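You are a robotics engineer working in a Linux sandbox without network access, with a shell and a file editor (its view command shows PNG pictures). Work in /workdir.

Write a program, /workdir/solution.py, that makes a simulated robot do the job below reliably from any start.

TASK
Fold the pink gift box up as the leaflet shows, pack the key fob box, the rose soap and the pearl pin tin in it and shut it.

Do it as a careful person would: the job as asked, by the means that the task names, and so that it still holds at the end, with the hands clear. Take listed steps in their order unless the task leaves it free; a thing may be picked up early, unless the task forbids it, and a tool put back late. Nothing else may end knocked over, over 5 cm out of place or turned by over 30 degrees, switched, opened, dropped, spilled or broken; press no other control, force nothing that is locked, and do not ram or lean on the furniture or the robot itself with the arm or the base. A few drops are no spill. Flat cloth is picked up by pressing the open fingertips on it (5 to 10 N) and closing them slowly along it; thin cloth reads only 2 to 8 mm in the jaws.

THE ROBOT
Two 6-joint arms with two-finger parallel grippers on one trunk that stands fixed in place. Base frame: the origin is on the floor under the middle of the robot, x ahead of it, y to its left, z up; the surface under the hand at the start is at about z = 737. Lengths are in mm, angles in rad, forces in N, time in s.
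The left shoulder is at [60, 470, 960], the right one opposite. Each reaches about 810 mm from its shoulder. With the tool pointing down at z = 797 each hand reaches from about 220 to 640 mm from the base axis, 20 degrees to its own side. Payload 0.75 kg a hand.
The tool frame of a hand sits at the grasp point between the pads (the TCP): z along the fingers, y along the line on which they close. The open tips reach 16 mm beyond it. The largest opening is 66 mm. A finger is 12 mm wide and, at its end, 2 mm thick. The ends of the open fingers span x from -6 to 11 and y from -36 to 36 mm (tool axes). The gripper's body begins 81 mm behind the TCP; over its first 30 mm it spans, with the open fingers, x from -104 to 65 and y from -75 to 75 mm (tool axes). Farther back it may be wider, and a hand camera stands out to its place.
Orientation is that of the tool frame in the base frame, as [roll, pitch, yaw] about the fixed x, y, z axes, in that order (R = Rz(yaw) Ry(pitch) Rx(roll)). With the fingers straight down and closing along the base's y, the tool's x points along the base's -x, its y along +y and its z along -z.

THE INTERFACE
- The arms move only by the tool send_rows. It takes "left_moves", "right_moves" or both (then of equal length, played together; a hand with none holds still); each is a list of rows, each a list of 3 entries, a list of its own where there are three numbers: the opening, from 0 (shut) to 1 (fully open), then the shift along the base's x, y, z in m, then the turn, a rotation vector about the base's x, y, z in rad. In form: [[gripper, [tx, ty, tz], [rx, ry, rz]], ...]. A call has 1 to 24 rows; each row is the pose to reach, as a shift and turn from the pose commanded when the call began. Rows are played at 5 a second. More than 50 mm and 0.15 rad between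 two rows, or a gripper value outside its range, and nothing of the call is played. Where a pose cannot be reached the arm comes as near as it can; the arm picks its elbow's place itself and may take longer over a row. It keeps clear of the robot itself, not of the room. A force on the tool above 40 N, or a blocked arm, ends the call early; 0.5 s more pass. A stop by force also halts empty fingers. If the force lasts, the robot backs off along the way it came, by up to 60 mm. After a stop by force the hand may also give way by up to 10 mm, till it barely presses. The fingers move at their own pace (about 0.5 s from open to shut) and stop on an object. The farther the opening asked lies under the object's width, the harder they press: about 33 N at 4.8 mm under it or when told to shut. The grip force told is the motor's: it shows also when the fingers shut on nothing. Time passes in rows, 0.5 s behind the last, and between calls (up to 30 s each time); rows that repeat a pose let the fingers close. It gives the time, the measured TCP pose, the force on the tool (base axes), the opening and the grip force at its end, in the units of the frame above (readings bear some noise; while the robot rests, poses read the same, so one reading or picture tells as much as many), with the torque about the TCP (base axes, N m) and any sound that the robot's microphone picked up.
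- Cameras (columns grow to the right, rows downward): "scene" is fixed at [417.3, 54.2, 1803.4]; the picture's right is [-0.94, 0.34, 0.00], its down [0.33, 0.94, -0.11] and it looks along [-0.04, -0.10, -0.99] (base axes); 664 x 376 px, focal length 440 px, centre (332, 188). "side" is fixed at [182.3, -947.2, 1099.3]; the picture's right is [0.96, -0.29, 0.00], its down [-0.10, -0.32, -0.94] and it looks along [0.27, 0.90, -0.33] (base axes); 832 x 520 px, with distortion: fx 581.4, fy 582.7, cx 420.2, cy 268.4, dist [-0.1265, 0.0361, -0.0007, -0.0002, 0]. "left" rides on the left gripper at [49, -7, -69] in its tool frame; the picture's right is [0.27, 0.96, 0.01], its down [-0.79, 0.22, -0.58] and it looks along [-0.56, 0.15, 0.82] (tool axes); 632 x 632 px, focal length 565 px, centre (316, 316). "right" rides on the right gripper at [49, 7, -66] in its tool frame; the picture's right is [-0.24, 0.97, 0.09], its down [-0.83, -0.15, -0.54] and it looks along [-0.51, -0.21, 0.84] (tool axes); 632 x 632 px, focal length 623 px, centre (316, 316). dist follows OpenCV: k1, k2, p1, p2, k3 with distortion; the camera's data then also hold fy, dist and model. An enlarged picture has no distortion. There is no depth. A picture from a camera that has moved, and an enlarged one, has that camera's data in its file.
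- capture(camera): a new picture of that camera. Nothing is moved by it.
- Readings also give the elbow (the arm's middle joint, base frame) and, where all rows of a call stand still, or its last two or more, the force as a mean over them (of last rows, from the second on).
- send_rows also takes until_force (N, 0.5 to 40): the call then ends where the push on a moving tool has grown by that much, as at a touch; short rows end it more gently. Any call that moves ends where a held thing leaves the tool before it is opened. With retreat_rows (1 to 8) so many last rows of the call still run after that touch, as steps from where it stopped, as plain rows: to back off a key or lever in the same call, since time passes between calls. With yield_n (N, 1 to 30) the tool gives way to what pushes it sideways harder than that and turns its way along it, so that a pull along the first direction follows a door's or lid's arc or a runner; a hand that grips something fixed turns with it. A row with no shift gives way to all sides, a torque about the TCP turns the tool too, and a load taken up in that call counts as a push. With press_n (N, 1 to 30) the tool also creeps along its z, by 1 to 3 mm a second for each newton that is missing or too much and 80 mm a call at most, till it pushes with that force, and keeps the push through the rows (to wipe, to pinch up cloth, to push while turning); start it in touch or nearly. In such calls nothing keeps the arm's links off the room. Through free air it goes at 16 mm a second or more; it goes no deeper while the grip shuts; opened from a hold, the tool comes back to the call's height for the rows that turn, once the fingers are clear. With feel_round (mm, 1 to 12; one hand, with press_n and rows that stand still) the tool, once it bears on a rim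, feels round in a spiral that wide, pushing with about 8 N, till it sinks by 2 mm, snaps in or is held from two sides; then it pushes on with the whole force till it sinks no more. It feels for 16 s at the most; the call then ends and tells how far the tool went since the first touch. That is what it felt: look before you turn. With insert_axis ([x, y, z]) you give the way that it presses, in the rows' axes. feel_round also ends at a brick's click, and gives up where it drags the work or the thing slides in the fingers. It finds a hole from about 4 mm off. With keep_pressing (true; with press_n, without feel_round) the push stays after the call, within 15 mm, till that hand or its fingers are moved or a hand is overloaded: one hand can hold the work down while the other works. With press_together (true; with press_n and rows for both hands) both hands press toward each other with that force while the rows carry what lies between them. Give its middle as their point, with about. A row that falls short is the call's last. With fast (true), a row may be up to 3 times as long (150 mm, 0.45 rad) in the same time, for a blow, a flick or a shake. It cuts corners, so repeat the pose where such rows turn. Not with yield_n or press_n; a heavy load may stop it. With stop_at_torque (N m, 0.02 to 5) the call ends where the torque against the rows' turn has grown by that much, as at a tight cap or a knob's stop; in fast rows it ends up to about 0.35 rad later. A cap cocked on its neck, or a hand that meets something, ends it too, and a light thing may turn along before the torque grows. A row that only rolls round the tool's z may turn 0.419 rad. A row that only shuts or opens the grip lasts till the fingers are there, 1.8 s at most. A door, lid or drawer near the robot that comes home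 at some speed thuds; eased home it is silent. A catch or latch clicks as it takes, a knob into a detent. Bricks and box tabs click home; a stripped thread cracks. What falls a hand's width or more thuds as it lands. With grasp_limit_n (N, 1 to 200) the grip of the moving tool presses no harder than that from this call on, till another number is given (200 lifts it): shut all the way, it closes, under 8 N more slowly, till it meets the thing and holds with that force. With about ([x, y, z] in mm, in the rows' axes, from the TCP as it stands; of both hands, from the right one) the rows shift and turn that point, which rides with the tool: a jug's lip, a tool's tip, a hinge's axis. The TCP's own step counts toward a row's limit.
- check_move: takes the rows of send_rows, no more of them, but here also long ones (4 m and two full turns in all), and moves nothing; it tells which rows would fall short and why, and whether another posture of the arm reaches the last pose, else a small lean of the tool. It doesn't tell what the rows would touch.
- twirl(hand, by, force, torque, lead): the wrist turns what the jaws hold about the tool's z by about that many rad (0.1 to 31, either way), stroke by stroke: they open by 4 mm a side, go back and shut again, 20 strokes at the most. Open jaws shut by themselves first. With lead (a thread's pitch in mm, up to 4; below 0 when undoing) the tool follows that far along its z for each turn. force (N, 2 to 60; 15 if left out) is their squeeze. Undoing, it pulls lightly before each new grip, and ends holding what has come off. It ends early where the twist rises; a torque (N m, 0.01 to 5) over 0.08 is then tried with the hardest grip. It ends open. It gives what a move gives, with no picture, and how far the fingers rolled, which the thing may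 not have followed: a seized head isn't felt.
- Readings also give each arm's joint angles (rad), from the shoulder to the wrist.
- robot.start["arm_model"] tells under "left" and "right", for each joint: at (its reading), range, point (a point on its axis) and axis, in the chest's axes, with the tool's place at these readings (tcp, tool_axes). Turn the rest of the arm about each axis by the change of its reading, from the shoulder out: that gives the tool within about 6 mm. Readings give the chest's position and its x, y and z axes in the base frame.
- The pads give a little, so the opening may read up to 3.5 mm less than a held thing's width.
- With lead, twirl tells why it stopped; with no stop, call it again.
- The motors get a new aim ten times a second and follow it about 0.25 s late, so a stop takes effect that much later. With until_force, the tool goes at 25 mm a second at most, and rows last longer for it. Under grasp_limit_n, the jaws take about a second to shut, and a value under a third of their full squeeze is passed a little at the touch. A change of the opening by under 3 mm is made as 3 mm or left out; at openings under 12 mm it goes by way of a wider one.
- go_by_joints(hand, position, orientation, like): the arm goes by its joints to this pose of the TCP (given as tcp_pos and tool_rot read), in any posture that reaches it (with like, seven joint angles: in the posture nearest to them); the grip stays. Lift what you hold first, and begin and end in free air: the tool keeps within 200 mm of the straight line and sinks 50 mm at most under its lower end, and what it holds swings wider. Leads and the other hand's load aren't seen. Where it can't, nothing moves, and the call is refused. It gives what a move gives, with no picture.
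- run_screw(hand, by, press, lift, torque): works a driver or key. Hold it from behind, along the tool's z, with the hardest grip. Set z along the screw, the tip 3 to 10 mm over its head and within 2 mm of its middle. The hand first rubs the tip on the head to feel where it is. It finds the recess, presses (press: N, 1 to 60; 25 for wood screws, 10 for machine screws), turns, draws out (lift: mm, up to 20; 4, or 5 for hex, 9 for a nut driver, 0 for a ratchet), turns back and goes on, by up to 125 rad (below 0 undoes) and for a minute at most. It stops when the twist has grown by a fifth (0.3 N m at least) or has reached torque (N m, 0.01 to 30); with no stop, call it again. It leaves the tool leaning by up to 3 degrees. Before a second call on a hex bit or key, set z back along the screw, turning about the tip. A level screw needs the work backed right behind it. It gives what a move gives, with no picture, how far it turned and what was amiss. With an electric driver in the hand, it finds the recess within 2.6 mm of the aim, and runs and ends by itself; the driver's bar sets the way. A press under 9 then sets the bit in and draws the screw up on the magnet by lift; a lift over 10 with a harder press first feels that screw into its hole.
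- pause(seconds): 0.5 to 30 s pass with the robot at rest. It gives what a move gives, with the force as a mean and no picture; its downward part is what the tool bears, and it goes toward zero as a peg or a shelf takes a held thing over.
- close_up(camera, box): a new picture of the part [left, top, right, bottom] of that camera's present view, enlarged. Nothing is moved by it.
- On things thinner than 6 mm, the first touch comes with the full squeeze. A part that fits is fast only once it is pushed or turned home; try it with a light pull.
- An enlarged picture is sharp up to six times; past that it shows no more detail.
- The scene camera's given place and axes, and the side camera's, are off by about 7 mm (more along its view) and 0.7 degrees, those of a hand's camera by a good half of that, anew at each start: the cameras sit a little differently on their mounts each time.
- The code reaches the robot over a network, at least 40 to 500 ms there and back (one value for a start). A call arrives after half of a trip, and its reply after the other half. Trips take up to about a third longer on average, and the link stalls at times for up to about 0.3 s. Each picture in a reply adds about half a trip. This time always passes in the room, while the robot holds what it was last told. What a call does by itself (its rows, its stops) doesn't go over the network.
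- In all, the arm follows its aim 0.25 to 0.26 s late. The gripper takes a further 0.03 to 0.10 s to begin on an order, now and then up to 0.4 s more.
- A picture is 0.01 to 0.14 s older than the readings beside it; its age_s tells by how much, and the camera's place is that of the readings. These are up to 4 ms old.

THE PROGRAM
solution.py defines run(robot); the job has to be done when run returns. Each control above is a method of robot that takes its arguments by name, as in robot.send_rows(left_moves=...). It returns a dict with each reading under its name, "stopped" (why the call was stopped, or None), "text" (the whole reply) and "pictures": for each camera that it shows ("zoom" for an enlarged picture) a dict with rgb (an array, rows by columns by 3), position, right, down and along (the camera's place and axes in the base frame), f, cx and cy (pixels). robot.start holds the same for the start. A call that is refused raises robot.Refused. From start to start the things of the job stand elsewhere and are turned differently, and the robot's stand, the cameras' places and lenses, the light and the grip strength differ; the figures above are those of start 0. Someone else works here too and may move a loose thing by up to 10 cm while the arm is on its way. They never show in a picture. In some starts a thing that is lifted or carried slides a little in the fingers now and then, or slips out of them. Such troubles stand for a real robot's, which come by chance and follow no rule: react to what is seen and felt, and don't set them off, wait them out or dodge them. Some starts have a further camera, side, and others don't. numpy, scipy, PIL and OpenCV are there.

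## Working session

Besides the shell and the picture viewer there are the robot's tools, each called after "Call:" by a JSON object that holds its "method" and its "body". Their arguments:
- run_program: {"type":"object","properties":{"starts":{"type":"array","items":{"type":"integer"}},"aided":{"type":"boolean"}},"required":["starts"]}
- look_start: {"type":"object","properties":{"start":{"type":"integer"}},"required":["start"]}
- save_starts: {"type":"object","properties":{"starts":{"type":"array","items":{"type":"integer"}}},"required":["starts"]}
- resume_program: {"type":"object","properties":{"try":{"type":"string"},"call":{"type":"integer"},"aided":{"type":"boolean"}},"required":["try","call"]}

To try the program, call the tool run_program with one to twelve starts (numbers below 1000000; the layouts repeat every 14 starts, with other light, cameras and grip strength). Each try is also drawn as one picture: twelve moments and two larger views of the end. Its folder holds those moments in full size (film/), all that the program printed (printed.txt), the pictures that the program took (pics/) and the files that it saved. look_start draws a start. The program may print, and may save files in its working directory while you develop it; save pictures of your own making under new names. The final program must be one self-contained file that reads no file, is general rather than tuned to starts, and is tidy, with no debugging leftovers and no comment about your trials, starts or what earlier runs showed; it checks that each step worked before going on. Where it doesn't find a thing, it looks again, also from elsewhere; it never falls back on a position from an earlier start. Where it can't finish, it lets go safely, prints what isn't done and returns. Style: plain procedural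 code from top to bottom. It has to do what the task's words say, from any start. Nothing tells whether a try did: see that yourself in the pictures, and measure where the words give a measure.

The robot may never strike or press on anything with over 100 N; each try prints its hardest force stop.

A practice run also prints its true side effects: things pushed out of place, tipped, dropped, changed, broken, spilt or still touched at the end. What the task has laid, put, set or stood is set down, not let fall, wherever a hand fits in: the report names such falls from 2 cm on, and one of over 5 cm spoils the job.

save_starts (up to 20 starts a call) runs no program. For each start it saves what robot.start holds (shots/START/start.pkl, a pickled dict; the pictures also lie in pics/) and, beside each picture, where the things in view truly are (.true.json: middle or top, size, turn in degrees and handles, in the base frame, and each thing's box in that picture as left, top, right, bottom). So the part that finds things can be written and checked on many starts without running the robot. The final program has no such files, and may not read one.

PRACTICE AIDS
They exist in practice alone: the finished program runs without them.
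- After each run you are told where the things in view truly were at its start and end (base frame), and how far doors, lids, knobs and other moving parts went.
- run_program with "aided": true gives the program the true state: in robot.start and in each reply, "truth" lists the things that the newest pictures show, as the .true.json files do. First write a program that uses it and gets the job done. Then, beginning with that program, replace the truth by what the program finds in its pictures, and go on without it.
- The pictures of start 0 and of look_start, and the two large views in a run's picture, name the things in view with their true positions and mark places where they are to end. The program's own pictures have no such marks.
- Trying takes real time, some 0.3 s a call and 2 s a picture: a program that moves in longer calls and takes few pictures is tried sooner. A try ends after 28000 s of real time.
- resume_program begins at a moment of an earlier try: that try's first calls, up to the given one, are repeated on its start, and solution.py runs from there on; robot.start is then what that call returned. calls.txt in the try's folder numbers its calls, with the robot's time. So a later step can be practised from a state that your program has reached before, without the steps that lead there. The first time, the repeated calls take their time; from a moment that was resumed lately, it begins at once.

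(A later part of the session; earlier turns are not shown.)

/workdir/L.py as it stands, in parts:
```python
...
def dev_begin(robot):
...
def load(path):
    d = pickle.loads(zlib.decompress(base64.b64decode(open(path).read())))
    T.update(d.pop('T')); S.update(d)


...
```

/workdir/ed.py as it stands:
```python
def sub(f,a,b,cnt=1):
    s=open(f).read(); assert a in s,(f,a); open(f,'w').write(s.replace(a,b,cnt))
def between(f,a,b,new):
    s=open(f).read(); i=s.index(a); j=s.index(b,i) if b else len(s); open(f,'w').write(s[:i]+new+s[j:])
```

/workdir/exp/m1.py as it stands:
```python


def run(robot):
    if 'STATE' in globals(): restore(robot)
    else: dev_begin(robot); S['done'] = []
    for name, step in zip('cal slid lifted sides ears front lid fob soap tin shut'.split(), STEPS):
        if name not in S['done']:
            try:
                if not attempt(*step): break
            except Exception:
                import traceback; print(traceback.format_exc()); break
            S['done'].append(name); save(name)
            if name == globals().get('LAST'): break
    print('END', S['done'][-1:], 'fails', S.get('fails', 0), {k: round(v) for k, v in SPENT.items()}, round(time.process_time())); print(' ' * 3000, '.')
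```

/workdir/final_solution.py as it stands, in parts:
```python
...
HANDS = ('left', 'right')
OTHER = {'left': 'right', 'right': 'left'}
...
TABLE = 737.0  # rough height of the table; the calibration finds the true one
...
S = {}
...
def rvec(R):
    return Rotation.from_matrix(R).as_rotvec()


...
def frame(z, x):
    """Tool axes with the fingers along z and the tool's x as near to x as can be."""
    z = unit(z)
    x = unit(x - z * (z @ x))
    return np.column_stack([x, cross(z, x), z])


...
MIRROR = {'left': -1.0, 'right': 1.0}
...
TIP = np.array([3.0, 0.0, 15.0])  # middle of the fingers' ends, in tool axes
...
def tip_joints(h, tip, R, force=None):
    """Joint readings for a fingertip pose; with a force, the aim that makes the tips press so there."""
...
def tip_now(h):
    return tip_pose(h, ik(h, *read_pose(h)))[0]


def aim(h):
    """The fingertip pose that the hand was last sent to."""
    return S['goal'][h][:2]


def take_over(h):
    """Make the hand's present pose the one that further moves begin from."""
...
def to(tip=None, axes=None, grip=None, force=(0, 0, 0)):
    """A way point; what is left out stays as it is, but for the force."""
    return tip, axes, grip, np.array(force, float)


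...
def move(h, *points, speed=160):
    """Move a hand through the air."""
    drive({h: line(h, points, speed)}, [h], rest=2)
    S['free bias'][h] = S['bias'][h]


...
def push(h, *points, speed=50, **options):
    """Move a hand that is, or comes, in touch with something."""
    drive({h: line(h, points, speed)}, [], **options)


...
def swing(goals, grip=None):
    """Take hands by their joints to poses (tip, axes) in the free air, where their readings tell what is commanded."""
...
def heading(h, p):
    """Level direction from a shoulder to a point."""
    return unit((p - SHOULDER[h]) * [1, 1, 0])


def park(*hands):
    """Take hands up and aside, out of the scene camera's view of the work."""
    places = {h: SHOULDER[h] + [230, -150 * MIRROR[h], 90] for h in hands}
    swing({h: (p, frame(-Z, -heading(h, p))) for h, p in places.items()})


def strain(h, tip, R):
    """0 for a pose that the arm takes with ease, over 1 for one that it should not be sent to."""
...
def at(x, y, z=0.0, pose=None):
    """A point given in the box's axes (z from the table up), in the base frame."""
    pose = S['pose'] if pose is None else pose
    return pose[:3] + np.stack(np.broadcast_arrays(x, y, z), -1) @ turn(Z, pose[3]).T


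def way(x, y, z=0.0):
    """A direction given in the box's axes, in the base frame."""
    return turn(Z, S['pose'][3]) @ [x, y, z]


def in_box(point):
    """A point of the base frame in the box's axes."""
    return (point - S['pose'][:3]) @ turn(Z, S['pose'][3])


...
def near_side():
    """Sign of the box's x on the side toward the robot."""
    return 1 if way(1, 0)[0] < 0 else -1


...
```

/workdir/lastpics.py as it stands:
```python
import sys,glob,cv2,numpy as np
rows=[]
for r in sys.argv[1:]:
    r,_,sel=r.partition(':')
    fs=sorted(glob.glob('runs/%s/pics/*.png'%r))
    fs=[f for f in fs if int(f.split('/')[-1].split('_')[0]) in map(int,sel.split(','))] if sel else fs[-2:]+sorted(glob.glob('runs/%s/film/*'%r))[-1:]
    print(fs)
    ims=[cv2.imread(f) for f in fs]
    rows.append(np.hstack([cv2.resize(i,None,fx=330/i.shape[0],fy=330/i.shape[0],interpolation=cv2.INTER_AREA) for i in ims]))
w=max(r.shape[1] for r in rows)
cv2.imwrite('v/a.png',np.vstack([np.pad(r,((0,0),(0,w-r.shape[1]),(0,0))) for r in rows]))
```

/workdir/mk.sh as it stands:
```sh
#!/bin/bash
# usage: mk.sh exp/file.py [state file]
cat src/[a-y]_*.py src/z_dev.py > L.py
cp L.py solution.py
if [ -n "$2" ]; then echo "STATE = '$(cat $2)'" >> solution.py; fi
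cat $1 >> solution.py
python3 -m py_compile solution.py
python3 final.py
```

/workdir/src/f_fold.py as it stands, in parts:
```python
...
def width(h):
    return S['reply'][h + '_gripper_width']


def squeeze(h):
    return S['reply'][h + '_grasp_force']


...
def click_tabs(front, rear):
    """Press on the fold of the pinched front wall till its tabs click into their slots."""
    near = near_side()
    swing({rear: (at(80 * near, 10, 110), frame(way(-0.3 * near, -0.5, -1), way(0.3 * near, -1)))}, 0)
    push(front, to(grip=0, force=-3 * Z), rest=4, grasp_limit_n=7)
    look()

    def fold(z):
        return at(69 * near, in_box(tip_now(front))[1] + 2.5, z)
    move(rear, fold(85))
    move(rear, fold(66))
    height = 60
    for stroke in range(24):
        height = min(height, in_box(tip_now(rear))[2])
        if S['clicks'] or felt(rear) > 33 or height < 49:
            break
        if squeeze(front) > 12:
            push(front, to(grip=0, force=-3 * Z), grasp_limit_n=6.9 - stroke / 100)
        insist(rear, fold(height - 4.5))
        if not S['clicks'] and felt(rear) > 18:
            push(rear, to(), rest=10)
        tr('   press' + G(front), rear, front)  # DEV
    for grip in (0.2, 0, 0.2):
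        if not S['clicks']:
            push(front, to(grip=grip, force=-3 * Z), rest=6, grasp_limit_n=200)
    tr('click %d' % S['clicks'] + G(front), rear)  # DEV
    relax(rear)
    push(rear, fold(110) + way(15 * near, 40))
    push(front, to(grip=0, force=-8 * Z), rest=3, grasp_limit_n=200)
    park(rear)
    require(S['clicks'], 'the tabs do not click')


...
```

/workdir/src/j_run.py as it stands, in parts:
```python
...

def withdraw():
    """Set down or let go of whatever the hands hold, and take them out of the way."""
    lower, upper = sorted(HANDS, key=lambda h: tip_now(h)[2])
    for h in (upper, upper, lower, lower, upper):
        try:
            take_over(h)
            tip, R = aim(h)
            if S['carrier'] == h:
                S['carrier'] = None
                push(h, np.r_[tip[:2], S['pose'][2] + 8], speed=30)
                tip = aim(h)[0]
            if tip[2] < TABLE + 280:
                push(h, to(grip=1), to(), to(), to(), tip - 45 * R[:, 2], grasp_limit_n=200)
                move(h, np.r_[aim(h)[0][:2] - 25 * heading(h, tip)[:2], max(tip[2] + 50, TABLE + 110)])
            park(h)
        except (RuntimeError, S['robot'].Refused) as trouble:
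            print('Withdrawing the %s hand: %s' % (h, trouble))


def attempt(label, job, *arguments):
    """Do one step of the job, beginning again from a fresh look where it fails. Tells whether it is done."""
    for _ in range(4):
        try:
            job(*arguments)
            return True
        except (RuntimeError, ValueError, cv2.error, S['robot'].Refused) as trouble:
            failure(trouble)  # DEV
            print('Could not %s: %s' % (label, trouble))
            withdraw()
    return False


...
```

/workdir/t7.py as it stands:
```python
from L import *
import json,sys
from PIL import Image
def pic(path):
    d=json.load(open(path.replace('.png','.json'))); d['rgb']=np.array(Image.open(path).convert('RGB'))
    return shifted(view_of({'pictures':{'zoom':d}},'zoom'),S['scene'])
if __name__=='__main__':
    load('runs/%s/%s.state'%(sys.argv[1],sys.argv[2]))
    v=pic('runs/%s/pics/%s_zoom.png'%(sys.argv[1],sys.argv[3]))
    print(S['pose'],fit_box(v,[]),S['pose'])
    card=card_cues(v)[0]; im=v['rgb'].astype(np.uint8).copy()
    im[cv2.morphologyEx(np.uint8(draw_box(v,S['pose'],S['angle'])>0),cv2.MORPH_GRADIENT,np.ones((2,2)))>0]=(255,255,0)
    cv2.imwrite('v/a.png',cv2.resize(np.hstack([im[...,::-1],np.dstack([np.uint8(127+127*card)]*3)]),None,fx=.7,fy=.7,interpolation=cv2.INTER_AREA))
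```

```bash
cd /workdir && sed -n '/^def hold_box/,/^def press_over/p' src/f_fold.py; sed -n '/^def restore/,/^def mark_truth/p;/^def failure/,$p' src/z_dev.py
```

```text
def hold_box(h, y, force, goal, lean=20):
    """Hold the box down at y on its middle line, and bring it to the goal."""
    before = S['pose']
    hold_down(h, at(0, y, CARD), way(1, 0), force, 1, lean)
    look()
    require(np.linalg.norm(S['pose'] - before) < 20, 'the box has been moved')
    draw_back(h, goal)


def fold_ear(h, ear, angle):
    """Pinch an ear from above and twist it round its crease into the box."""
    (_, sx, sy), first = ear, S['angle'][ear]
    hinge, spin = at(86.5 * sx, 78.3 * sy, 35), sx * sy
    choices = []
    for lean in np.arange(0, 0.4, 0.05):
        for flip in (1, -1):
            tilt = turn(cross(heading(h, hinge), Z), np.degrees(lean))
            R = frame(-Z, way(0, sy * flip))
            path = [(hinge + turn(Z, spin * a) @ way(0, 36 * sy), tilt @ turn(Z, spin * a) @ R)
                    for a in np.linspace(max(first, 15), angle, 22)]
            jump = np.abs(np.diff([tip_joints(h, *p)[5] for p in path])).max()
            choices.append((2 * max(strain(h, *p) for p in path[::3])**2 + 2 * lean + jump, path))
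    path = min(choices, key=lambda c: c[0])[1]
    tip = hinge + turn(Z, spin * first) @ way(0, 36 * sy)
    hover(h, tip, path[0][1], 0.8, height=60)
    move(h, tip)
    push(h, path[0][0], to(grip=0), rest=3, grasp_limit_n=200)
    S['angle'][ear] = 85
    push(h, *[to(*p) for p in path[1:]], speed=100)
    tr('twisted' + G(h), h)  # DEV
    push(h, *[to(*p) for p in path[:10:-1]], speed=100)
    let_go(h, 0.5, 60)


def polar(r, a):
    return r * np.array([np.cos(np.radians(a)), np.sin(np.radians(a))])


def press_over(h, sx, angle):
def restore(robot):
    d = pickle.loads(zlib.decompress(base64.b64decode(STATE)))
    T.update(d.pop('T')); S.update(d); S['robot'] = Spy(robot, d['n'])
    S.setdefault('rest', dict(S['aim']))
    S.setdefault('carrier', None); S.setdefault('swung', False)
    S.setdefault('free bias', dict(S['bias']))
    S.setdefault('goal', {h: tip_pose(h, S['aim'][h]) + (np.zeros(3),) for h in HANDS})


def dev_begin(robot):
    robot = Spy(robot)
    begin(robot)
    w = view_of(robot.start, 'scene'); w['rgb'] = np.zeros(w['rgb'].shape, np.uint8); S['whole'] = w
    if 'side' in robot.start['pictures']:
        w = view_of(robot.start, 'side'); w['rgb'] = None; w['hidden'] = None; S['sidecam'] = w
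    return robot


def mark_truth():
def failure(e):
    import traceback
    tr('FAILED', *HANDS); print([(f.name, f.lineno) for f in traceback.extract_tb(e.__traceback__)][1:]); S['fails'] = S.get('fails', 0) + 1
    if 'pose' in S:
        top(r=250)
        if 'sidecam' in S: side(r=200)
```

```bash
cd /workdir && cat > solution.py <<'E'
def run(robot):
    print(robot.start['text'][:1800])
    for cam in ('side', 'left', 'right'):
        try: robot.capture(camera=cam)
        except Exception as e: print(cam, e)
    robot.close_up(camera='scene', box=[240, 100, 460, 225])
E
python3 lastpics.py 109_start560017:311,333,348
```

```text
['runs/109_start560017/pics/311_zoom.png', 'runs/109_start560017/pics/333_zoom.png', 'runs/109_start560017/pics/348_zoom.png']
```

View /workdir/v/a.png

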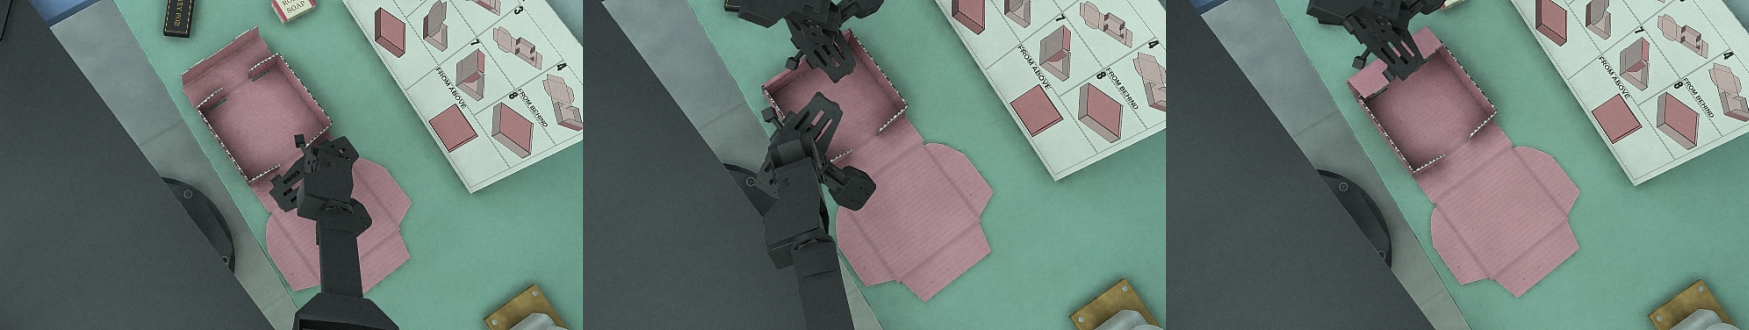

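Call:
{"method": "resume_program", "body": {"try": "109_start560017", "call": 290}}

```text
start 560017: the program ran to its end; ended at 636 s after 4 calls; force stops 0; side effects: order box front is still touched; order box inner is still touched; picture: runs/110_start560017/film.png
truly, at the start (base frame, mm): pink gift box middle [395.0, -35.0, 739.0], turned 170.0 degrees; key fob box middle [388.0, 256.0, 747.0], turned -134.0 degrees; pink gift box inside top [395.0, -37.0, 741.0], turned 170.0 degrees; rose soap middle [569.0, 128.0, 747.0], turned -1.0 degrees; pearl pin tin middle [581.0, 265.0, 748.0], turned -14.0 degrees; pink gift box back wall middle [377.0, -142.0, 739.0], turned to -0.0 degrees (shut 90.0, open 0.0); pink gift box right back ear middle [266.0, -123.0, 739.0], turned to 0.0 degrees (shut 90.0, open 0.0); pink gift box right side middle [284.0, -17.0, 739.0], turned to -0.0 degrees (shut 90.0, open 0.0); pink gift box lid middle [360.0, -244.0, 739.0], turned to 0.0 degrees (shut 90.0, open 0.0); pink gift box left back ear middle [489.0, -160.0, 739.0], turned to 0.0 degrees (shut 90.0, open 0.0); pink gift box right lid wing middle [259.0, -230.0, 739.0], turned to 0.0 degrees (shut 90.0, open 0.0); pink gift box left side middle [507.0, -54.0, 739.0], turned to -0.0 degrees (shut 90.0, open 0.0); pink gift box front wall middle [414.0, 71.0, 739.0], turned to -0.0 degrees (shut 90.0, open 0.0); pink gift box right front ear middle [302.0, 89.0, 739.0], turned to -0.0 degrees (shut 90.0, open 0.0); pink gift box wall top middle [419.0, 101.0, 739.0], turned to -0.0 degrees (shut 90.0, open 0.0); pink gift box inner wall middle [423.0, 130.0, 739.0], turned to -0.0 degrees (shut 90.0, open 0.0)
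truly, at the end (base frame, mm): pink gift box middle [392.0, -6.0, 740.0], turned 177.0 degrees; key fob box middle [388.0, 256.0, 747.0], turned -134.0 degrees; pink gift box inside top [392.0, -8.0, 742.0], turned 177.0 degrees; rose soap middle [570.0, 133.0, 747.0], turned -10.0 degrees; pearl pin tin middle [581.0, 265.0, 748.0], turned -14.0 degrees; pink gift box inner wall middle [395.0, 69.0, 771.0], turned to 120.1 degrees (shut 90.0, open 0.0); pink gift box wall top middle [395.0, 72.0, 795.0], turned to 59.2 degrees (shut 90.0, open 0.0); pink gift box front wall middle [396.0, 75.0, 767.0], turned to 90.5 degrees (shut 90.0, open 0.0); pink gift box left front ear middle [453.0, 69.0, 767.0], turned to 90.0 degrees (shut 90.0, open 0.0); pink gift box right front ear middle [339.0, 75.0, 767.0], turned to 90.0 degrees (shut 90.0, open 0.0); pink gift box right side middle [305.0, -2.0, 767.0], turned to 90.1 degrees (shut 90.0, open 0.0); pink gift box left side middle [478.0, -10.0, 767.0], turned to 90.1 degrees (shut 90.0, open 0.0); pink gift box right back ear middle [330.0, -84.0, 766.0], turned to 84.3 degrees (shut 90.0, open 0.0); pink gift box left back ear middle [445.0, -90.0, 767.0], turned to 84.4 degrees (shut 90.0, open 0.0); pink gift box back wall middle [386.0, -114.0, 740.0], turned to -0.1 degrees (shut 90.0, open 0.0); pink gift box right lid wing middle [278.0, -215.0, 739.0], turned to 0.1 degrees (shut 90.0, open 0.0)
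truly, parts that move: pink gift box back wall turns from 90 (shut) to 0 (open) degrees: -0 at the start, -0.8 to 2.5 on the way, -0.1 at the end; pink gift box right back ear turns from 90 (shut) to 0 (open) degrees: 0 at the start, -50.4 to 154.2 on the way, 84.3 at the end; pink gift box right side turns from 90 (shut) to 0 (open) degrees: -0 at the start, -0 to 155.2 on the way, 90.1 at the end; pink gift box lid turns from 90 (shut) to 0 (open) degrees: 0 at the start, -0.6 to 0.1 on the way, 0 at the end; pink gift box left back ear turns from 90 (shut) to 0 (open) degrees: 0 at the start, -63.1 to 156.8 on the way, 84.4 at the end; pink gift box right lid wing turns from 90 (shut) to 0 (open) degrees: 0 at the start, 0 to 0.1 on the way, 0.1 at the end; pink gift box left side turns from 90 (shut) to 0 (open) degrees: -0 at the start, -0 to 159.7 on the way, 90.1 at the end; pink gift box front wall turns from 90 (shut) to 0 (open) degrees: -0 at the start, -0.6 to 90.6 on the way, 90.5 at the end
time: 633.8
left_tcp_pos: [410.3, 65.6, 780.0]
left_tool_rot: [-3.14, 0.056, 3.103]
left_contact_force: [-2.7, 6.5, 1.5]
left_torque: [-0.18, 0.1, -0.04]
left_gripper_width: 8.7
left_grasp_force: 7.8
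left_joint angles: [0.873, 0.829, 0.0, 1.225, -0.045, 1.049, 0.855]
left_elbow: [227.9, 270.1, 1118.9]
right_tcp_pos: [314.7, 50.1, 832.3]
right_tool_rot: [2.772, -0.356, 1.859]
right_contact_force: [-3.3, -4.3, 0.9]
right_torque: [-0.05, -0.03, -0.07]
right_gripper_width: 65.5
right_grasp_force: 0.0
right_joint angles: [1.134, 0.642, 0.0, 1.484, -0.113, 0.515, 2.569]
right_elbow: [156.0, -264.2, 1165.1]
right hand out of reach, approached as far as the arm can: row 1 (row 1: the arm would meet the other arm; short by 7.0 mm and 0.017 rad)
right joints allow a turn about the tool's z of: [0.524, -0.175]
chest position: [-0.2, -0.1, 960.0]
chest axes: [[1.0, 0.0, 0.0], [0.0, 1.0, 0.0], [0.0, 0.0, 1.0]]
```

```bash
cd /workdir && cp final_109.py solution.py && ls runs/110_start560017/pics | grep png | tail -5 && python3 - <<'E'
import glob,cv2,numpy as np
fs=sorted(glob.glob('runs/110_start560017/pics/*.png'))[-4:]
ims=[cv2.imread(f) for f in fs]
cv2.imwrite('v/a.png',np.hstack([cv2.resize(i,None,fx=340/i.shape[0],fy=340/i.shape[0],interpolation=cv2.INTER_AREA) for i in ims]))
E
grep -l "would meet the other" runs/*/printed.txt | tail; grep -h "would meet the other" runs/0[7-9]*/printed.txt runs/10*/printed.txt | cut -c1-170 | tail -8
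```

```text
340_side.png
341_left.png
342_right.png
343_zoom.png
runs/056_start4/printed.txt
runs/091_start400002/printed.txt
runs/110_start560017/printed.txt
   [337] right hand out of reach, approached as far as the arm can: row 4 (row 4: the arm would meet the other arm; short by 7.0 mm and 0.0 rad)
   [340] right hand out of reach, approached as far as the arm can: row 1 (row 1: the arm would meet the other arm; short by 7.0 mm and 0.017 rad)
```

View /workdir/v/a.png

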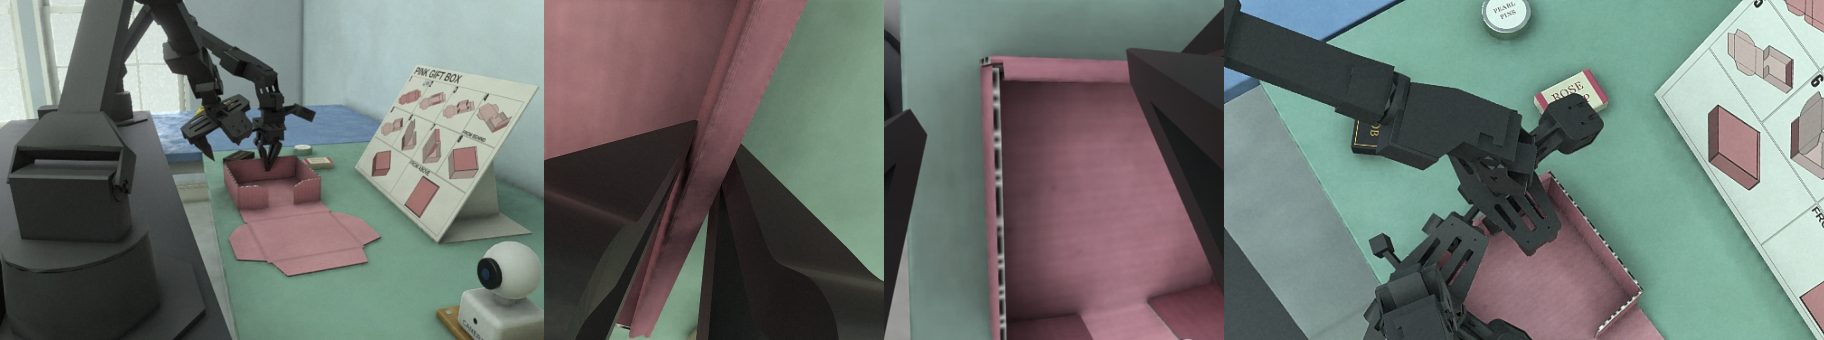

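```bash
cd /workdir && grep -h -B2 -A3 "would meet the other" runs/091_start400002/printed.txt | cut -c1-200; for r in runs/103_*; do grep -h -m1 "^pinched\| pinched" $r/printed.txt | cut -c1-170;  grep -h -m1 "  press" $r/printed.txt | cut -c1-230; done; sed -n '/^def tr(/,/^def save/p' src/z_dev.py | cut -c1-200
```

```text
[332] pinched 8.7/25 top=54 in=124 box[-2.  0.] -1 t0 | l [-12.8 -78.   21.2] e[2.2 0.4 1.2] F[ 5. -2.  9.]
[336] LOOK [399 -10 172] moved [ 8  4 -1] err [-0  1  1]
   [337] right hand out of reach, approached as far as the arm can: row 4 (row 4: the arm would meet the other arm; short by 7.0 mm and 0.0 rad)
[337] FAILED top=59 in=120 box[-0.  1.] -1 t0 | l [ -9.1 -78.3  20.9] e[-2.6 -5.2  0.9] F[ 4. -3.  1.] | r [ 71.5 -63.2  82.7] e[0. 0. 0.] F[1. 7. 0.]
[('lock_front', 1154), ('click_tabs', 1117), ('move', 243), ('drive', 215)]
Could not lock the front wall: a pose is out of reach
   [340] right hand out of reach, approached as far as the arm can: row 1 (row 1: the arm would meet the other arm; short by 7.0 mm and 0.017 rad)
Withdrawing the right hand: a pose is out of reach
   [342] stopped in row 4 (left hand): the force on the tool passed its limit at 40 N (the readings are from after the stop) (hand on the other arm); the commanded pose is now the measured one
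Withdrawing the left hand: stopped in row 4 (left hand): the force on the tool passed its limit at 40 N (the readings are from after the stop) (hand on the other arm); the commanded pose is now the me
[269] pinched 7.8/33 Lfe=90 top=58 in=122 box[-1.  0.] -0 t0 | l [-14.6 -78.4  23.3] e[ 0.4 -0.   3.3] F[ 3. -4.  4.]
[276]    press 8.5/9 top=60 in=119 box[1. 0.] 0 t1 | r [ 69.2 -78.6  61.7] e[ 0.2 -2.6  6.2] F[ 3.  7. 10.] | l [-11.6 -79.   23.6] e[0.4 0.4 3.6] F[ 3. -4. -2.]
[344] pinched 8.1/24 top=57 in=122 box[-0.  0.] -1 t0 | l [-13.6 -78.2  22. ] e[1.4 0.1 2. ] F[ 2. -1.  5.]
[351]    press 8.6/9 top=60 in=120 box[-1. -1.] 0 t1 | r [ 67.  -76.8  60.3] e[-2.  -1.8  4.8] F[0. 2. 6.] | l [-13.3 -78.3  22.9] e[ 0.3 -0.   2.9] F[ 6. -6.  0.]
[337] pinched 8.9/21 top=54 in=124 box[ 2. -1.] 1 t0 | l [-12.2 -79.1  19.7] e[ 2.8 -0.7 -0.3] F[ 3. -3.  9.]
[344]    press 8.9/8 top=60 in=119 box[ 1. -0.] 0 t1 | r [ 67.7 -75.3  58.1] e[-1.3  0.2  2.6] F[3. 9. 8.] | l [-14.1 -78.8  19.2] e[ 0.7 -1.1 -0.8] F[ 6. -6.  4.]
[351] pinched 7.9/28 top=58 in=122 box[1. 0.] 0 t0 | l [-14.6 -78.   23.1] e[0.4 0.4 3.1] F[-2.  2.  9.]
[358]    press 8.5/9 top=60 in=119 box[1. 0.] -1 t0 | r [ 69.5 -75.1  59.5] e[0.5 0.  4. ] F[3. 3. 7.] | l [-14.3 -78.1  22.7] e[-0.5  0.3  2.7] F[ 3. -3.  5.]
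[331] pinched 7.9/34 top=58 in=121 box[-1.  0.] 0 t0 | r [ 12.5 -77.7  22.4] e[-2.5  0.6  2.4] F[-1. -1. 11.]
[338]    press 8.5/9 top=60 in=119 box[-1. -1.] 1 t1 | l [-71.  -74.7  58.4] e[-2.   0.9  2.9] F[-4.  7.  7.] | r [ 12.8 -78.8  21.8] e[-1.3  0.9  1.8] F[-5. -7.  8.]
[276] pinched 8.0/31 top=57 in=122 box[ 2. -0.] 1 t0 | l [-13.4 -79.2  22.2] e[ 1.6 -0.9  2.2] F[ 3. -3. 12.]
[283]    press 8.5/8 top=60 in=119 box[2. 0.] -0 t1 | r [ 67.5 -77.3  59.8] e[-1.5 -1.2  4.3] F[ 3.  7. 11.] | l [-13.5 -79.6  21.6] e[ 0.6 -1.1  1.6] F[ 6. -7.  7.]
def tr(tag='', *hands):
    s = ''
    if 'pink gift box' in T:
        told = T.setdefault('told', {})
        news = [k for k in SHORT if k in T and abs(T[k]['now'] - told.get(k, 0)) >= 2]
        s = ' '.join('%s=%.0f' % (SHORT[k], T[k]['now']) for k in news); told.update({k: T[k]['now'] for k in news})
        if 't0' in S:
            p = true_pose(); s += ' box%s %.0f t%s' % (local(p[:3])[:2].round(0), (p[3] - S['pose'][3] + 180) % 360 - 180, T['pink gift box']['tilt'])
    for h in hands:
        s += ' | %s %s e%s F%s' % (h[0], local(tip_now(h)), local(tip_now(h)) - local(aim(h)[0]), (np.array(S['reply'][h + '_contact_force']) @ turn(Z, S['pose'][3])).round(0))
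    print('[%d]' % S['robot'].n, tag, s)


def save(name):
```

```bash
cd /workdir && python3 - <<'E'
s=open('src/j_run.py').read()
a,b=s.index('def withdraw():'),s.index('def attempt(')
s=s[:a]+'''def retire(h):
    """Set down or let go of whatever a hand holds, and park it. Next to the other hand, it draws well back as it rises."""
    take_over(h)
    tip, R = aim(h)
    if S['carrier'] == h:
        S['carrier'] = None
        push(h, np.r_[tip[:2], S['pose'][2] + 8], speed=30)
        tip = aim(h)[0]
    if tip[2] < TABLE + 280:
        back = 80 if np.linalg.norm((tip - tip_now(OTHER[h]))[:2]) < 140 else 25
        release = [to(grip=1), to(), to(), to()] if width(h) > 0.8 else []
        push(h, *release, tip - 45 * R[:, 2], grasp_limit_n=200)
        move(h, np.r_[aim(h)[0][:2] - back * heading(h, tip)[:2], max(tip[2] + 50, TABLE + 110)])
    park(h)


def withdraw():
    """Take both hands out of the way, the upper one first."""
    upper, lower = waiting = sorted(HANDS, key=lambda h: -tip_now(h)[2])
    for h in (upper, upper, upper, lower, upper, lower, lower):
        try:
            if h in waiting:
                retire(h)
                waiting.remove(h)
        except (RuntimeError, S['robot'].Refused) as trouble:
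            print('Withdrawing the %s hand: %s' % (h, trouble))


'''+s[b:]
open('src/j_run.py','w').write(s)
E
grep -h "pinch \|twisted\|lifted " runs/103_*/printed.txt | grep -o " [0-9.-]*/[0-9]*" | cut -d/ -f1 | sort -n | uniq -c | head -8 | tr '\n' ' '; sed -n '/^def width/,/^def friction/p' src/f_fold.py | head -12
cat > exp/w1.py <<'E'


def run(robot):
    dev_begin(robot); S['pose'] = np.array([392., -6, 740, 177])
    left = aim('left')
    withdraw()
    print('parked', tip_now('left'), tip_now('right'))
    up = 80 * Z
    swing({'left': (left[0] + up, left[1])}, 0.13); move('left', to())
    swing({'right': (at(80, 10, 110) + up, frame(way(-0.3, -0.5, -1), way(0.3, -1)))}, 0)
    print('left', in_box(tip_now('left') - up))
    p0, R0 = S['command']['right']
    for aside, lean, hint in ((.3, .5, .3), (.3, .5, .1), (.3, .5, 0), (.38, .44, .3), (.38, .5, .3), (.38, .5, .15), (.45, .5, .3), (.3, .6, .3)):
        R, out = frame(way(-aside, -lean, -1), way(hint, -1)), []
        for z in (85, 66, 50):
            for x in range(85, 10, -3):
                p = at(x, in_box(left[0])[1] + 2.5, z) + up - R @ TIP
                t = robot.check_move(right_moves=[[0, ((p - p0) / 1000).tolist(), rvec(R @ R0.T).tolist()]])['text']
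                if 'other arm' in t: break
            out.append(x)
        print(aside, lean, hint, out, np.degrees(tip_joints('right', at(69, -76, 60), R)).round())
E
./mk.sh exp/w1.py
```

```text
     12  1.8       6  1.9      11  2.0       5  2.1       6  2.2       1  2.5       2  2.6       2  2.7 def width(h):
    return S['reply'][h + '_gripper_width']


def squeeze(h):
    return S['reply'][h + '_grasp_force']


def felt(h):
    return np.linalg.norm(S['reply'][h + '_contact_force'])
```

Call:
{"method": "resume_program", "body": {"try": "109_start560017", "call": 290}}

```text
start 560017: the program crashed; ended at 634 s after 0 calls; force stops 0; side effects: order box front is still touched; order box inner is still touched; picture: runs/111_start560017/film.png
truly, at the start (base frame, mm): pink gift box middle [395.0, -35.0, 739.0], turned 170.0 degrees; key fob box middle [388.0, 256.0, 747.0], turned -134.0 degrees; pink gift box inside top [395.0, -37.0, 741.0], turned 170.0 degrees; rose soap middle [569.0, 128.0, 747.0], turned -1.0 degrees; pearl pin tin middle [581.0, 265.0, 748.0], turned -14.0 degrees; pink gift box back wall middle [377.0, -142.0, 739.0], turned to -0.0 degrees (shut 90.0, open 0.0); pink gift box right back ear middle [266.0, -123.0, 739.0], turned to 0.0 degrees (shut 90.0, open 0.0); pink gift box right side middle [284.0, -17.0, 739.0], turned to -0.0 degrees (shut 90.0, open 0.0); pink gift box lid middle [360.0, -244.0, 739.0], turned to 0.0 degrees (shut 90.0, open 0.0); pink gift box left back ear middle [489.0, -160.0, 739.0], turned to 0.0 degrees (shut 90.0, open 0.0); pink gift box right lid wing middle [259.0, -230.0, 739.0], turned to 0.0 degrees (shut 90.0, open 0.0); pink gift box left side middle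 [507.0, -54.0, 739.0], turned to -0.0 degrees (shut 90.0, open 0.0); pink gift box front wall middle [414.0, 71.0, 739.0], turned to -0.0 degrees (shut 90.0, open 0.0); pink gift box right front ear middle [302.0, 89.0, 739.0], turned to -0.0 degrees (shut 90.0, open 0.0); pink gift box wall top middle [419.0, 101.0, 739.0], turned to -0.0 degrees (shut 90.0, open 0.0); pink gift box inner wall middle [423.0, 130.0, 739.0], turned to -0.0 degrees (shut 90.0, open 0.0)
truly, at the end (base frame, mm): pink gift box middle [392.0, -6.0, 740.0], turned 177.0 degrees; key fob box middle [388.0, 256.0, 747.0], turned -134.0 degrees; pink gift box inside top [392.0, -8.0, 742.0], turned 177.0 degrees; rose soap middle [570.0, 133.0, 747.0], turned -10.0 degrees; pearl pin tin middle [581.0, 265.0, 748.0], turned -14.0 degrees; pink gift box inner wall middle [395.0, 69.0, 771.0], turned to 120.1 degrees (shut 90.0, open 0.0); pink gift box wall top middle [395.0, 72.0, 795.0], turned to 59.1 degrees (shut 90.0, open 0.0); pink gift box front wall middle [396.0, 75.0, 767.0], turned to 90.5 degrees (shut 90.0, open 0.0); pink gift box left front ear middle [453.0, 69.0, 767.0], turned to 90.0 degrees (shut 90.0, open 0.0); pink gift box right front ear middle [339.0, 75.0, 767.0], turned to 90.0 degrees (shut 90.0, open 0.0); pink gift box right side middle [305.0, -2.0, 767.0], turned to 90.1 degrees (shut 90.0, open 0.0); pink gift box left side middle [478.0, -10.0, 767.0], turned to 90.1 degrees (shut 90.0, open 0.0); pink gift box right back ear middle [330.0, -84.0, 766.0], turned to 84.3 degrees (shut 90.0, open 0.0); pink gift box left back ear middle [445.0, -90.0, 767.0], turned to 84.4 degrees (shut 90.0, open 0.0); pink gift box back wall middle [386.0, -114.0,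 740.0], turned to -0.1 degrees (shut 90.0, open 0.0); pink gift box right lid wing middle [278.0, -215.0, 739.0], turned to 0.1 degrees (shut 90.0, open 0.0)
truly, parts that move: pink gift box back wall turns from 90 (shut) to 0 (open) degrees: -0 at the start, -0.1 to -0 on the way, -0.1 at the end; pink gift box right back ear turns from 90 (shut) to 0 (open) degrees: 0 at the start, 0 to 84.3 on the way, 84.3 at the end; pink gift box right side turns from 90 (shut) to 0 (open) degrees: -0 at the start, -0 to 90.1 on the way, 90.1 at the end; pink gift box lid turns from 90 (shut) to 0 (open) degrees: 0 at the start, 0 to 0 on the way, 0 at the end; pink gift box left back ear turns from 90 (shut) to 0 (open) degrees: 0 at the start, 0 to 84.4 on the way, 84.4 at the end; pink gift box right lid wing turns from 90 (shut) to 0 (open) degrees: 0 at the start, 0 to 0.1 on the way, 0.1 at the end; pink gift box left side turns from 90 (shut) to 0 (open) degrees: -0 at the start, -0 to 90.1 on the way, 90.1 at the end; pink gift box front wall turns from 90 (shut) to 0 (open) degrees: -0 at the start, -0 to 90.5 on the way, 90.5 at the end
   [0] right hand out of reach, approached as far as the arm can: row 1 (row 1: the arm would meet the other arm; short by 7.0 mm and 0.017 rad)
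Traceback (most recent call last):
  File "solution.py", line 2104, in run
    dev_begin(robot); S['pose'] = np.array([392., -6, 740, 177])
    ~~~~~~~~~^^^^^^^
  File "solution.py", line 2014, in dev_begin
    begin(robot)
    ~~~~~^^^^^^^
  File "solution.py", line 146, in begin
    S.update({'free bias': {}}, scene=np.zeros(6), whole=view_of(robot.start, 'scene'), table={}, gifts={},
                                                         ~~~~~~~^^^^^^^^^^^^^^^^^^^^^^
  File "solution.py", line 329, in view_of
    pic = reply['pictures'][name]
          ~~~~~~~~~~~~~~~~~^^^^^^
KeyError: 'scene'
```

```bash
cd /workdir && sed -i "s/^    dev_begin(robot); S/    robot.start['pictures'] = robot.capture(camera='scene')['pictures']\n    dev_begin(robot); S/" exp/w1.py && ./mk.sh exp/w1.py && tail -22 solution.py | head -6
```

```text
def run(robot):
    robot.start['pictures'] = robot.capture(camera='scene')['pictures']
    dev_begin(robot); S['pose'] = np.array([392., -6, 740, 177])
    left = aim('left')
```

Call:
{"method": "resume_program", "body": {"try": "109_start560017", "call": 290}}

```text
start 560017: the program ran to its end; ended at 773 s after 395 calls; force stops 2, the hardest at 40 N; side effects: none; picture: runs/112_start560017/film.png
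truly, at the start (base frame, mm): pink gift box middle [395.0, -35.0, 739.0], turned 170.0 degrees; key fob box middle [388.0, 256.0, 747.0], turned -134.0 degrees; pink gift box inside top [395.0, -37.0, 741.0], turned 170.0 degrees; rose soap middle [569.0, 128.0, 747.0], turned -1.0 degrees; pearl pin tin middle [581.0, 265.0, 748.0], turned -14.0 degrees; pink gift box back wall middle [377.0, -142.0, 739.0], turned to -0.0 degrees (shut 90.0, open 0.0); pink gift box right back ear middle [266.0, -123.0, 739.0], turned to 0.0 degrees (shut 90.0, open 0.0); pink gift box right side middle [284.0, -17.0, 739.0], turned to -0.0 degrees (shut 90.0, open 0.0); pink gift box lid middle [360.0, -244.0, 739.0], turned to 0.0 degrees (shut 90.0, open 0.0); pink gift box left back ear middle [489.0, -160.0, 739.0], turned to 0.0 degrees (shut 90.0, open 0.0); pink gift box right lid wing middle [259.0, -230.0, 739.0], turned to 0.0 degrees (shut 90.0, open 0.0); pink gift box left side middle [507.0, -54.0, 739.0], turned to -0.0 degrees (shut 90.0, open 0.0); pink gift box front wall middle [414.0, 71.0, 739.0], turned to -0.0 degrees (shut 90.0, open 0.0); pink gift box right front ear middle [302.0, 89.0, 739.0], turned to -0.0 degrees (shut 90.0, open 0.0); pink gift box wall top middle [419.0, 101.0, 739.0], turned to -0.0 degrees (shut 90.0, open 0.0); pink gift box inner wall middle [423.0, 130.0, 739.0], turned to -0.0 degrees (shut 90.0, open 0.0)
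truly, at the end (base frame, mm): pink gift box middle [370.0, 0.0, 739.0], turned -178.0 degrees; key fob box middle [388.0, 256.0, 747.0], turned -134.0 degrees; pink gift box inside top [370.0, -2.0, 741.0], turned -178.0 degrees; rose soap middle [570.0, 133.0, 747.0], turned -10.0 degrees; pearl pin tin middle [581.0, 265.0, 748.0], turned -14.0 degrees; pink gift box inner wall middle [366.0, 99.0, 794.0], turned to 76.0 degrees (shut 90.0, open 0.0); pink gift box left front ear middle [424.0, 82.0, 766.0], turned to 86.7 degrees (shut 90.0, open 0.0); pink gift box wall top middle [365.0, 122.0, 778.0], turned to 32.7 degrees (shut 90.0, open 0.0); pink gift box front wall middle [366.0, 101.0, 757.0], turned to 42.2 degrees (shut 90.0, open 0.0); pink gift box left side middle [456.0, 3.0, 766.0], turned to 90.1 degrees (shut 90.0, open 0.0); pink gift box right front ear middle [309.0, 78.0, 766.0], turned to 86.4 degrees (shut 90.0, open 0.0); pink gift box right side middle [283.0, -3.0, 766.0], turned to 89.8 degrees (shut 90.0, open 0.0); pink gift box left back ear middle [430.0, -79.0, 766.0], turned to 84.2 degrees (shut 90.0, open 0.0); pink gift box right back ear middle [315.0, -83.0, 766.0], turned to 84.2 degrees (shut 90.0, open 0.0); pink gift box back wall middle [374.0, -108.0, 739.0], turned to -0.0 degrees (shut 90.0, open 0.0); pink gift box right lid wing middle [275.0, -218.0, 739.0], turned to 0.1 degrees (shut 90.0, open 0.0)
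truly, parts that move: pink gift box back wall turns from 90 (shut) to 0 (open) degrees: -0 at the start, -0.1 to -0 on the way, -0 at the end; pink gift box right back ear turns from 90 (shut) to 0 (open) degrees: 0 at the start, 0 to 84.3 on the way, 84.2 at the end; pink gift box right side turns from 90 (shut) to 0 (open) degrees: -0 at the start, -0 to 90.1 on the way, 89.8 at the end; pink gift box lid turns from 90 (shut) to 0 (open) degrees: 0 at the start, 0 to 0 on the way, 0 at the end; pink gift box left back ear turns from 90 (shut) to 0 (open) degrees: 0 at the start, 0 to 84.4 on the way, 84.2 at the end; pink gift box right lid wing turns from 90 (shut) to 0 (open) degrees: 0 at the start, 0 to 0.1 on the way, 0.1 at the end; pink gift box left side turns from 90 (shut) to 0 (open) degrees: -0 at the start, -0 to 90.1 on the way, 90.1 at the end; pink gift box front wall turns from 90 (shut) to 0 (open) degrees: -0 at the start, -0 to 90.5 on the way, 42.2 at the end
   [1] right hand out of reach, approached as far as the arm can: row 1 (row 1: the arm would meet the other arm; short by 7.0 mm and 0.017 rad)
Withdrawing the right hand: a pose is out of reach
   [2] right hand out of reach, approached as far as the arm can: row 1 (row 1: the arm would meet the other arm; short by 8.0 mm and 0.017 rad)
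Withdrawing the right hand: a pose is out of reach
   [3] right hand out of reach, approached as far as the arm can: row 1 (row 1: the arm would meet the other arm; short by 8.0 mm and 0.017 rad)
Withdrawing the right hand: a pose is out of reach
   [5] stopped in row 4 (left hand): the force on the tool passed its limit at 40 N (the readings are from after the stop) (hand on the other arm); the commanded pose is now the measured one
Withdrawing the left hand: stopped in row 4 (left hand): the force on the tool passed its limit at 40 N (the readings are from after the stop) (hand on the other arm); the commanded pose is now the measured one
   [7] stopped in row 10 (right hand): the force on the tool passed its limit at 40 N (the readings are from after the stop) (hand on the other arm); the commanded pose is now the measured one
Withdrawing the right hand: stopped in row 10 (right hand): the force on the tool passed its limit at 40 N (the readings are from after the stop) (hand on the other arm); the commanded pose is now the measured one
parked [ 293.8  623.3 1054.9] [265.3  60.4 835.6]
left [-12.1 -71.4  22.7]
0.3 0.5 0.3 [55, 49, 40] [ 65.  41.  81. -10.  28. 145.]
0.3 0.5 0.1 [52, 46, 25] [ 65.  41.  81. -10.  28. 156.]
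0.3 0.5 0 [49, 40, 13] [ 65.  41.  81. -10.  28. 162.]
0.38 0.44 0.3 [49, 46, 37] [ 67.  42.  79. -20.  32. 155.]
0.38 0.5 0.3 [49, 43, 34] [ 67.  41.  82. -20.  27. 154.]
0.38 0.5 0.15 [46, 43, 25] [ 67.  41.  82. -20.  27. 162.]
0.45 0.5 0.3 [43, 37, 28] [ 68.  41.  83. -29.  27. 162.]
0.3 0.6 0.3 [52, 46, 28] [ 64.  40.  85.  -6.  21. 140.]
```

```bash
cd /workdir && python3 - <<'E'
from ed import *
sub('src/j_run.py','''and park it. Next to the other hand, it draws well back as it rises."""''','''and park it. An empty hand next to the other one first draws aside."""''',1)
sub('src/j_run.py','''        tip = aim(h)[0]
    if tip[2] < TABLE + 280:
        back = 80 if np.linalg.norm((tip - tip_now(OTHER[h]))[:2]) < 140 else 25
        release = [to(grip=1), to(), to(), to()] if width(h) > 0.8 else []
        push(h, *release, tip - 45 * R[:, 2], grasp_limit_n=200)
        move(h, np.r_[aim(h)[0][:2] - back * heading(h, tip)[:2], max(tip[2] + 50, TABLE + 110)])
''','''    elif (width(h) < 0.8 or squeeze(h) < 2) and tip[2] > TABLE + 40 and np.linalg.norm(tip - tip_now(OTHER[h])) < 140:
        push(h, tip + [0, -85 * MIRROR[h], 20], speed=100)
    tip = aim(h)[0]
    if tip[2] < TABLE + 280:
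        push(h, to(grip=1), to(), to(), to(), tip - 45 * R[:, 2], grasp_limit_n=200)
        move(h, np.r_[aim(h)[0][:2] - 25 * heading(h, tip)[:2], max(tip[2] + 50, TABLE + 110)])
''',1)
sub('src/f_fold.py',"frame(way(-0.3 * near, -0.5, -1), way(0.3 * near, -1))","frame(way(-0.37 * near, -0.5, -1), way(0.25 * near, -1))",1)
sub('src/f_fold.py',"""    move(rear, fold(85))
    move(rear, fold(66))
""","""    move(rear, fold(76) + way(0, 45))  # the hand comes in low, under the other arm's wrist
    move(rear, fold(68) + way(0, 15), fold(66))
""",1)
sub('src/f_fold.py',"    push(rear, fold(110) + way(15 * near, 40))\n","    push(rear, fold(68), fold(80) + way(8 * near, 45), fold(110) + way(12 * near, 70), speed=70)\n",1)
E
cat > exp/w1.py <<'E'


def run(robot):
    robot.start['pictures'] = robot.capture(camera='scene')['pictures']
    dev_begin(robot); S['pose'] = np.array([392., -6, 740, 177])
    withdraw()
    print('parked', tip_now('left'), tip_now('right'))
    push('right', to(grip=0), rest=6); print('shut on nothing', width('right'), squeeze('right'))
E
./mk.sh exp/w1.py; python3 - <<'E'
from t7 import *
load('runs/103_start49/cal.state'); S['offset']={h:np.zeros(6) for h in HANDS}
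for x,yaw in ((355,180),(355,186),(372,180),(399,172),(399,186)):
    S['pose']=np.array([x,-8,737.,yaw]); n=near_side()
    print(x,yaw,[(round(strain('right',at(69*n,-76,z),R),2),np.degrees(tip_joints('right',at(69*n,-76,z),R))[5].round().item()) for R in (frame(way(-0.3*n,-0.5,-1),way(0.3*n,-1)),frame(way(-0.37*n,-0.5,-1),way(0.25*n,-1))) for z in (50,)], np.degrees(tip_joints('right',at(80*n,10,110),frame(way(-0.37*n,-0.5,-1),way(0.25*n,-1))))[3:].round())
E
```

```text
355 180 [(np.float64(0.76), 148.0), (np.float64(1.35), 161.0)] [-22.  20. 157.]
355 186 [(np.float64(0.85), 135.0), (np.float64(1.36), 148.0)] [-10.  18. 139.]
372 180 [(np.float64(0.67), 144.0), (np.float64(0.71), 156.0)] [-18.  20. 152.]
399 172 [(np.float64(0.45), 153.0), (np.float64(0.76), 163.0)] [-24.  25. 164.]
399 186 [(np.float64(0.69), 124.0), (np.float64(0.8), 136.0)] [  0.  19. 124.]
```

```bash
cd /workdir && python3 - <<'E'
from ed import *
sub('src/f_fold.py',"""    swing({rear: (at(80 * near, 10, 110), frame(way(-0.37 * near,""","""    aside = np.interp(S['pose'][0], (362, 378), (0.3, 0.37))  # away from the other hand, as far as the robot's base allows
    swing({rear: (at(80 * near, 10, 110), frame(way(-aside * near,""",1)
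E
./mk.sh exp/w1.py
```

```text
(no output)
```

Call:
{"method": "resume_program", "body": {"try": "109_start560017", "call": 290}}

```text
start 560017: the program ran to its end; ended at 660 s after 11 calls; force stops 0; side effects: none; picture: runs/113_start560017/film.png
truly, at the start (base frame, mm): pink gift box middle [395.0, -35.0, 739.0], turned 170.0 degrees; key fob box middle [388.0, 256.0, 747.0], turned -134.0 degrees; pink gift box inside top [395.0, -37.0, 741.0], turned 170.0 degrees; rose soap middle [569.0, 128.0, 747.0], turned -1.0 degrees; pearl pin tin middle [581.0, 265.0, 748.0], turned -14.0 degrees; pink gift box back wall middle [377.0, -142.0, 739.0], turned to -0.0 degrees (shut 90.0, open 0.0); pink gift box right back ear middle [266.0, -123.0, 739.0], turned to 0.0 degrees (shut 90.0, open 0.0); pink gift box right side middle [284.0, -17.0, 739.0], turned to -0.0 degrees (shut 90.0, open 0.0); pink gift box lid middle [360.0, -244.0, 739.0], turned to 0.0 degrees (shut 90.0, open 0.0); pink gift box left back ear middle [489.0, -160.0, 739.0], turned to 0.0 degrees (shut 90.0, open 0.0); pink gift box right lid wing middle [259.0, -230.0, 739.0], turned to 0.0 degrees (shut 90.0, open 0.0); pink gift box left side middle [507.0, -54.0, 739.0], turned to -0.0 degrees (shut 90.0, open 0.0); pink gift box front wall middle [414.0, 71.0, 739.0], turned to -0.0 degrees (shut 90.0, open 0.0); pink gift box right front ear middle [302.0, 89.0, 739.0], turned to -0.0 degrees (shut 90.0, open 0.0); pink gift box wall top middle [419.0, 101.0, 739.0], turned to -0.0 degrees (shut 90.0, open 0.0); pink gift box inner wall middle [423.0, 130.0, 739.0], turned to -0.0 degrees (shut 90.0, open 0.0)
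truly, at the end (base frame, mm): pink gift box middle [384.0, -15.0, 739.0], turned 176.0 degrees; key fob box middle [388.0, 256.0, 747.0], turned -134.0 degrees; pink gift box inside top [384.0, -17.0, 741.0], turned 176.0 degrees; rose soap middle [570.0, 133.0, 747.0], turned -10.0 degrees; pearl pin tin middle [581.0, 265.0, 748.0], turned -14.0 degrees
truly, parts that move: pink gift box back wall turns from 90 (shut) to 0 (open) degrees: -0 at the start, -0.1 to -0 on the way, -0 at the end; pink gift box right back ear turns from 90 (shut) to 0 (open) degrees: 0 at the start, 0 to 84.3 on the way, 84.2 at the end; pink gift box right side turns from 90 (shut) to 0 (open) degrees: -0 at the start, -0 to 90.1 on the way, 90 at the end; pink gift box lid turns from 90 (shut) to 0 (open) degrees: 0 at the start, 0 to 0.1 on the way, 0 at the end; pink gift box left back ear turns from 90 (shut) to 0 (open) degrees: 0 at the start, 0 to 84.4 on the way, 84.3 at the end; pink gift box right lid wing turns from 90 (shut) to 0 (open) degrees: 0 at the start, 0 to 0.1 on the way, 0.1 at the end; pink gift box left side turns from 90 (shut) to 0 (open) degrees: -0 at the start, -0 to 90.1 on the way, 90.1 at the end; pink gift box front wall turns from 90 (shut) to 0 (open) degrees: -0 at the start, -0 to 90.5 on the way, 52.1 at the end
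parked [ 289.2  615.  1057.6] [ 299.  -613.4 1052.7]
shut on nothing 0.0 16.0
```

```bash
cd /workdir && ./mk.sh exp/m1.py; cp final_solution.py solution.py && python3 -c "import solution" && diff final_109.py solution.py | grep -c '^[<>]'; grep -c "DEV\|truth" solution.py
```

```text
44
0
```

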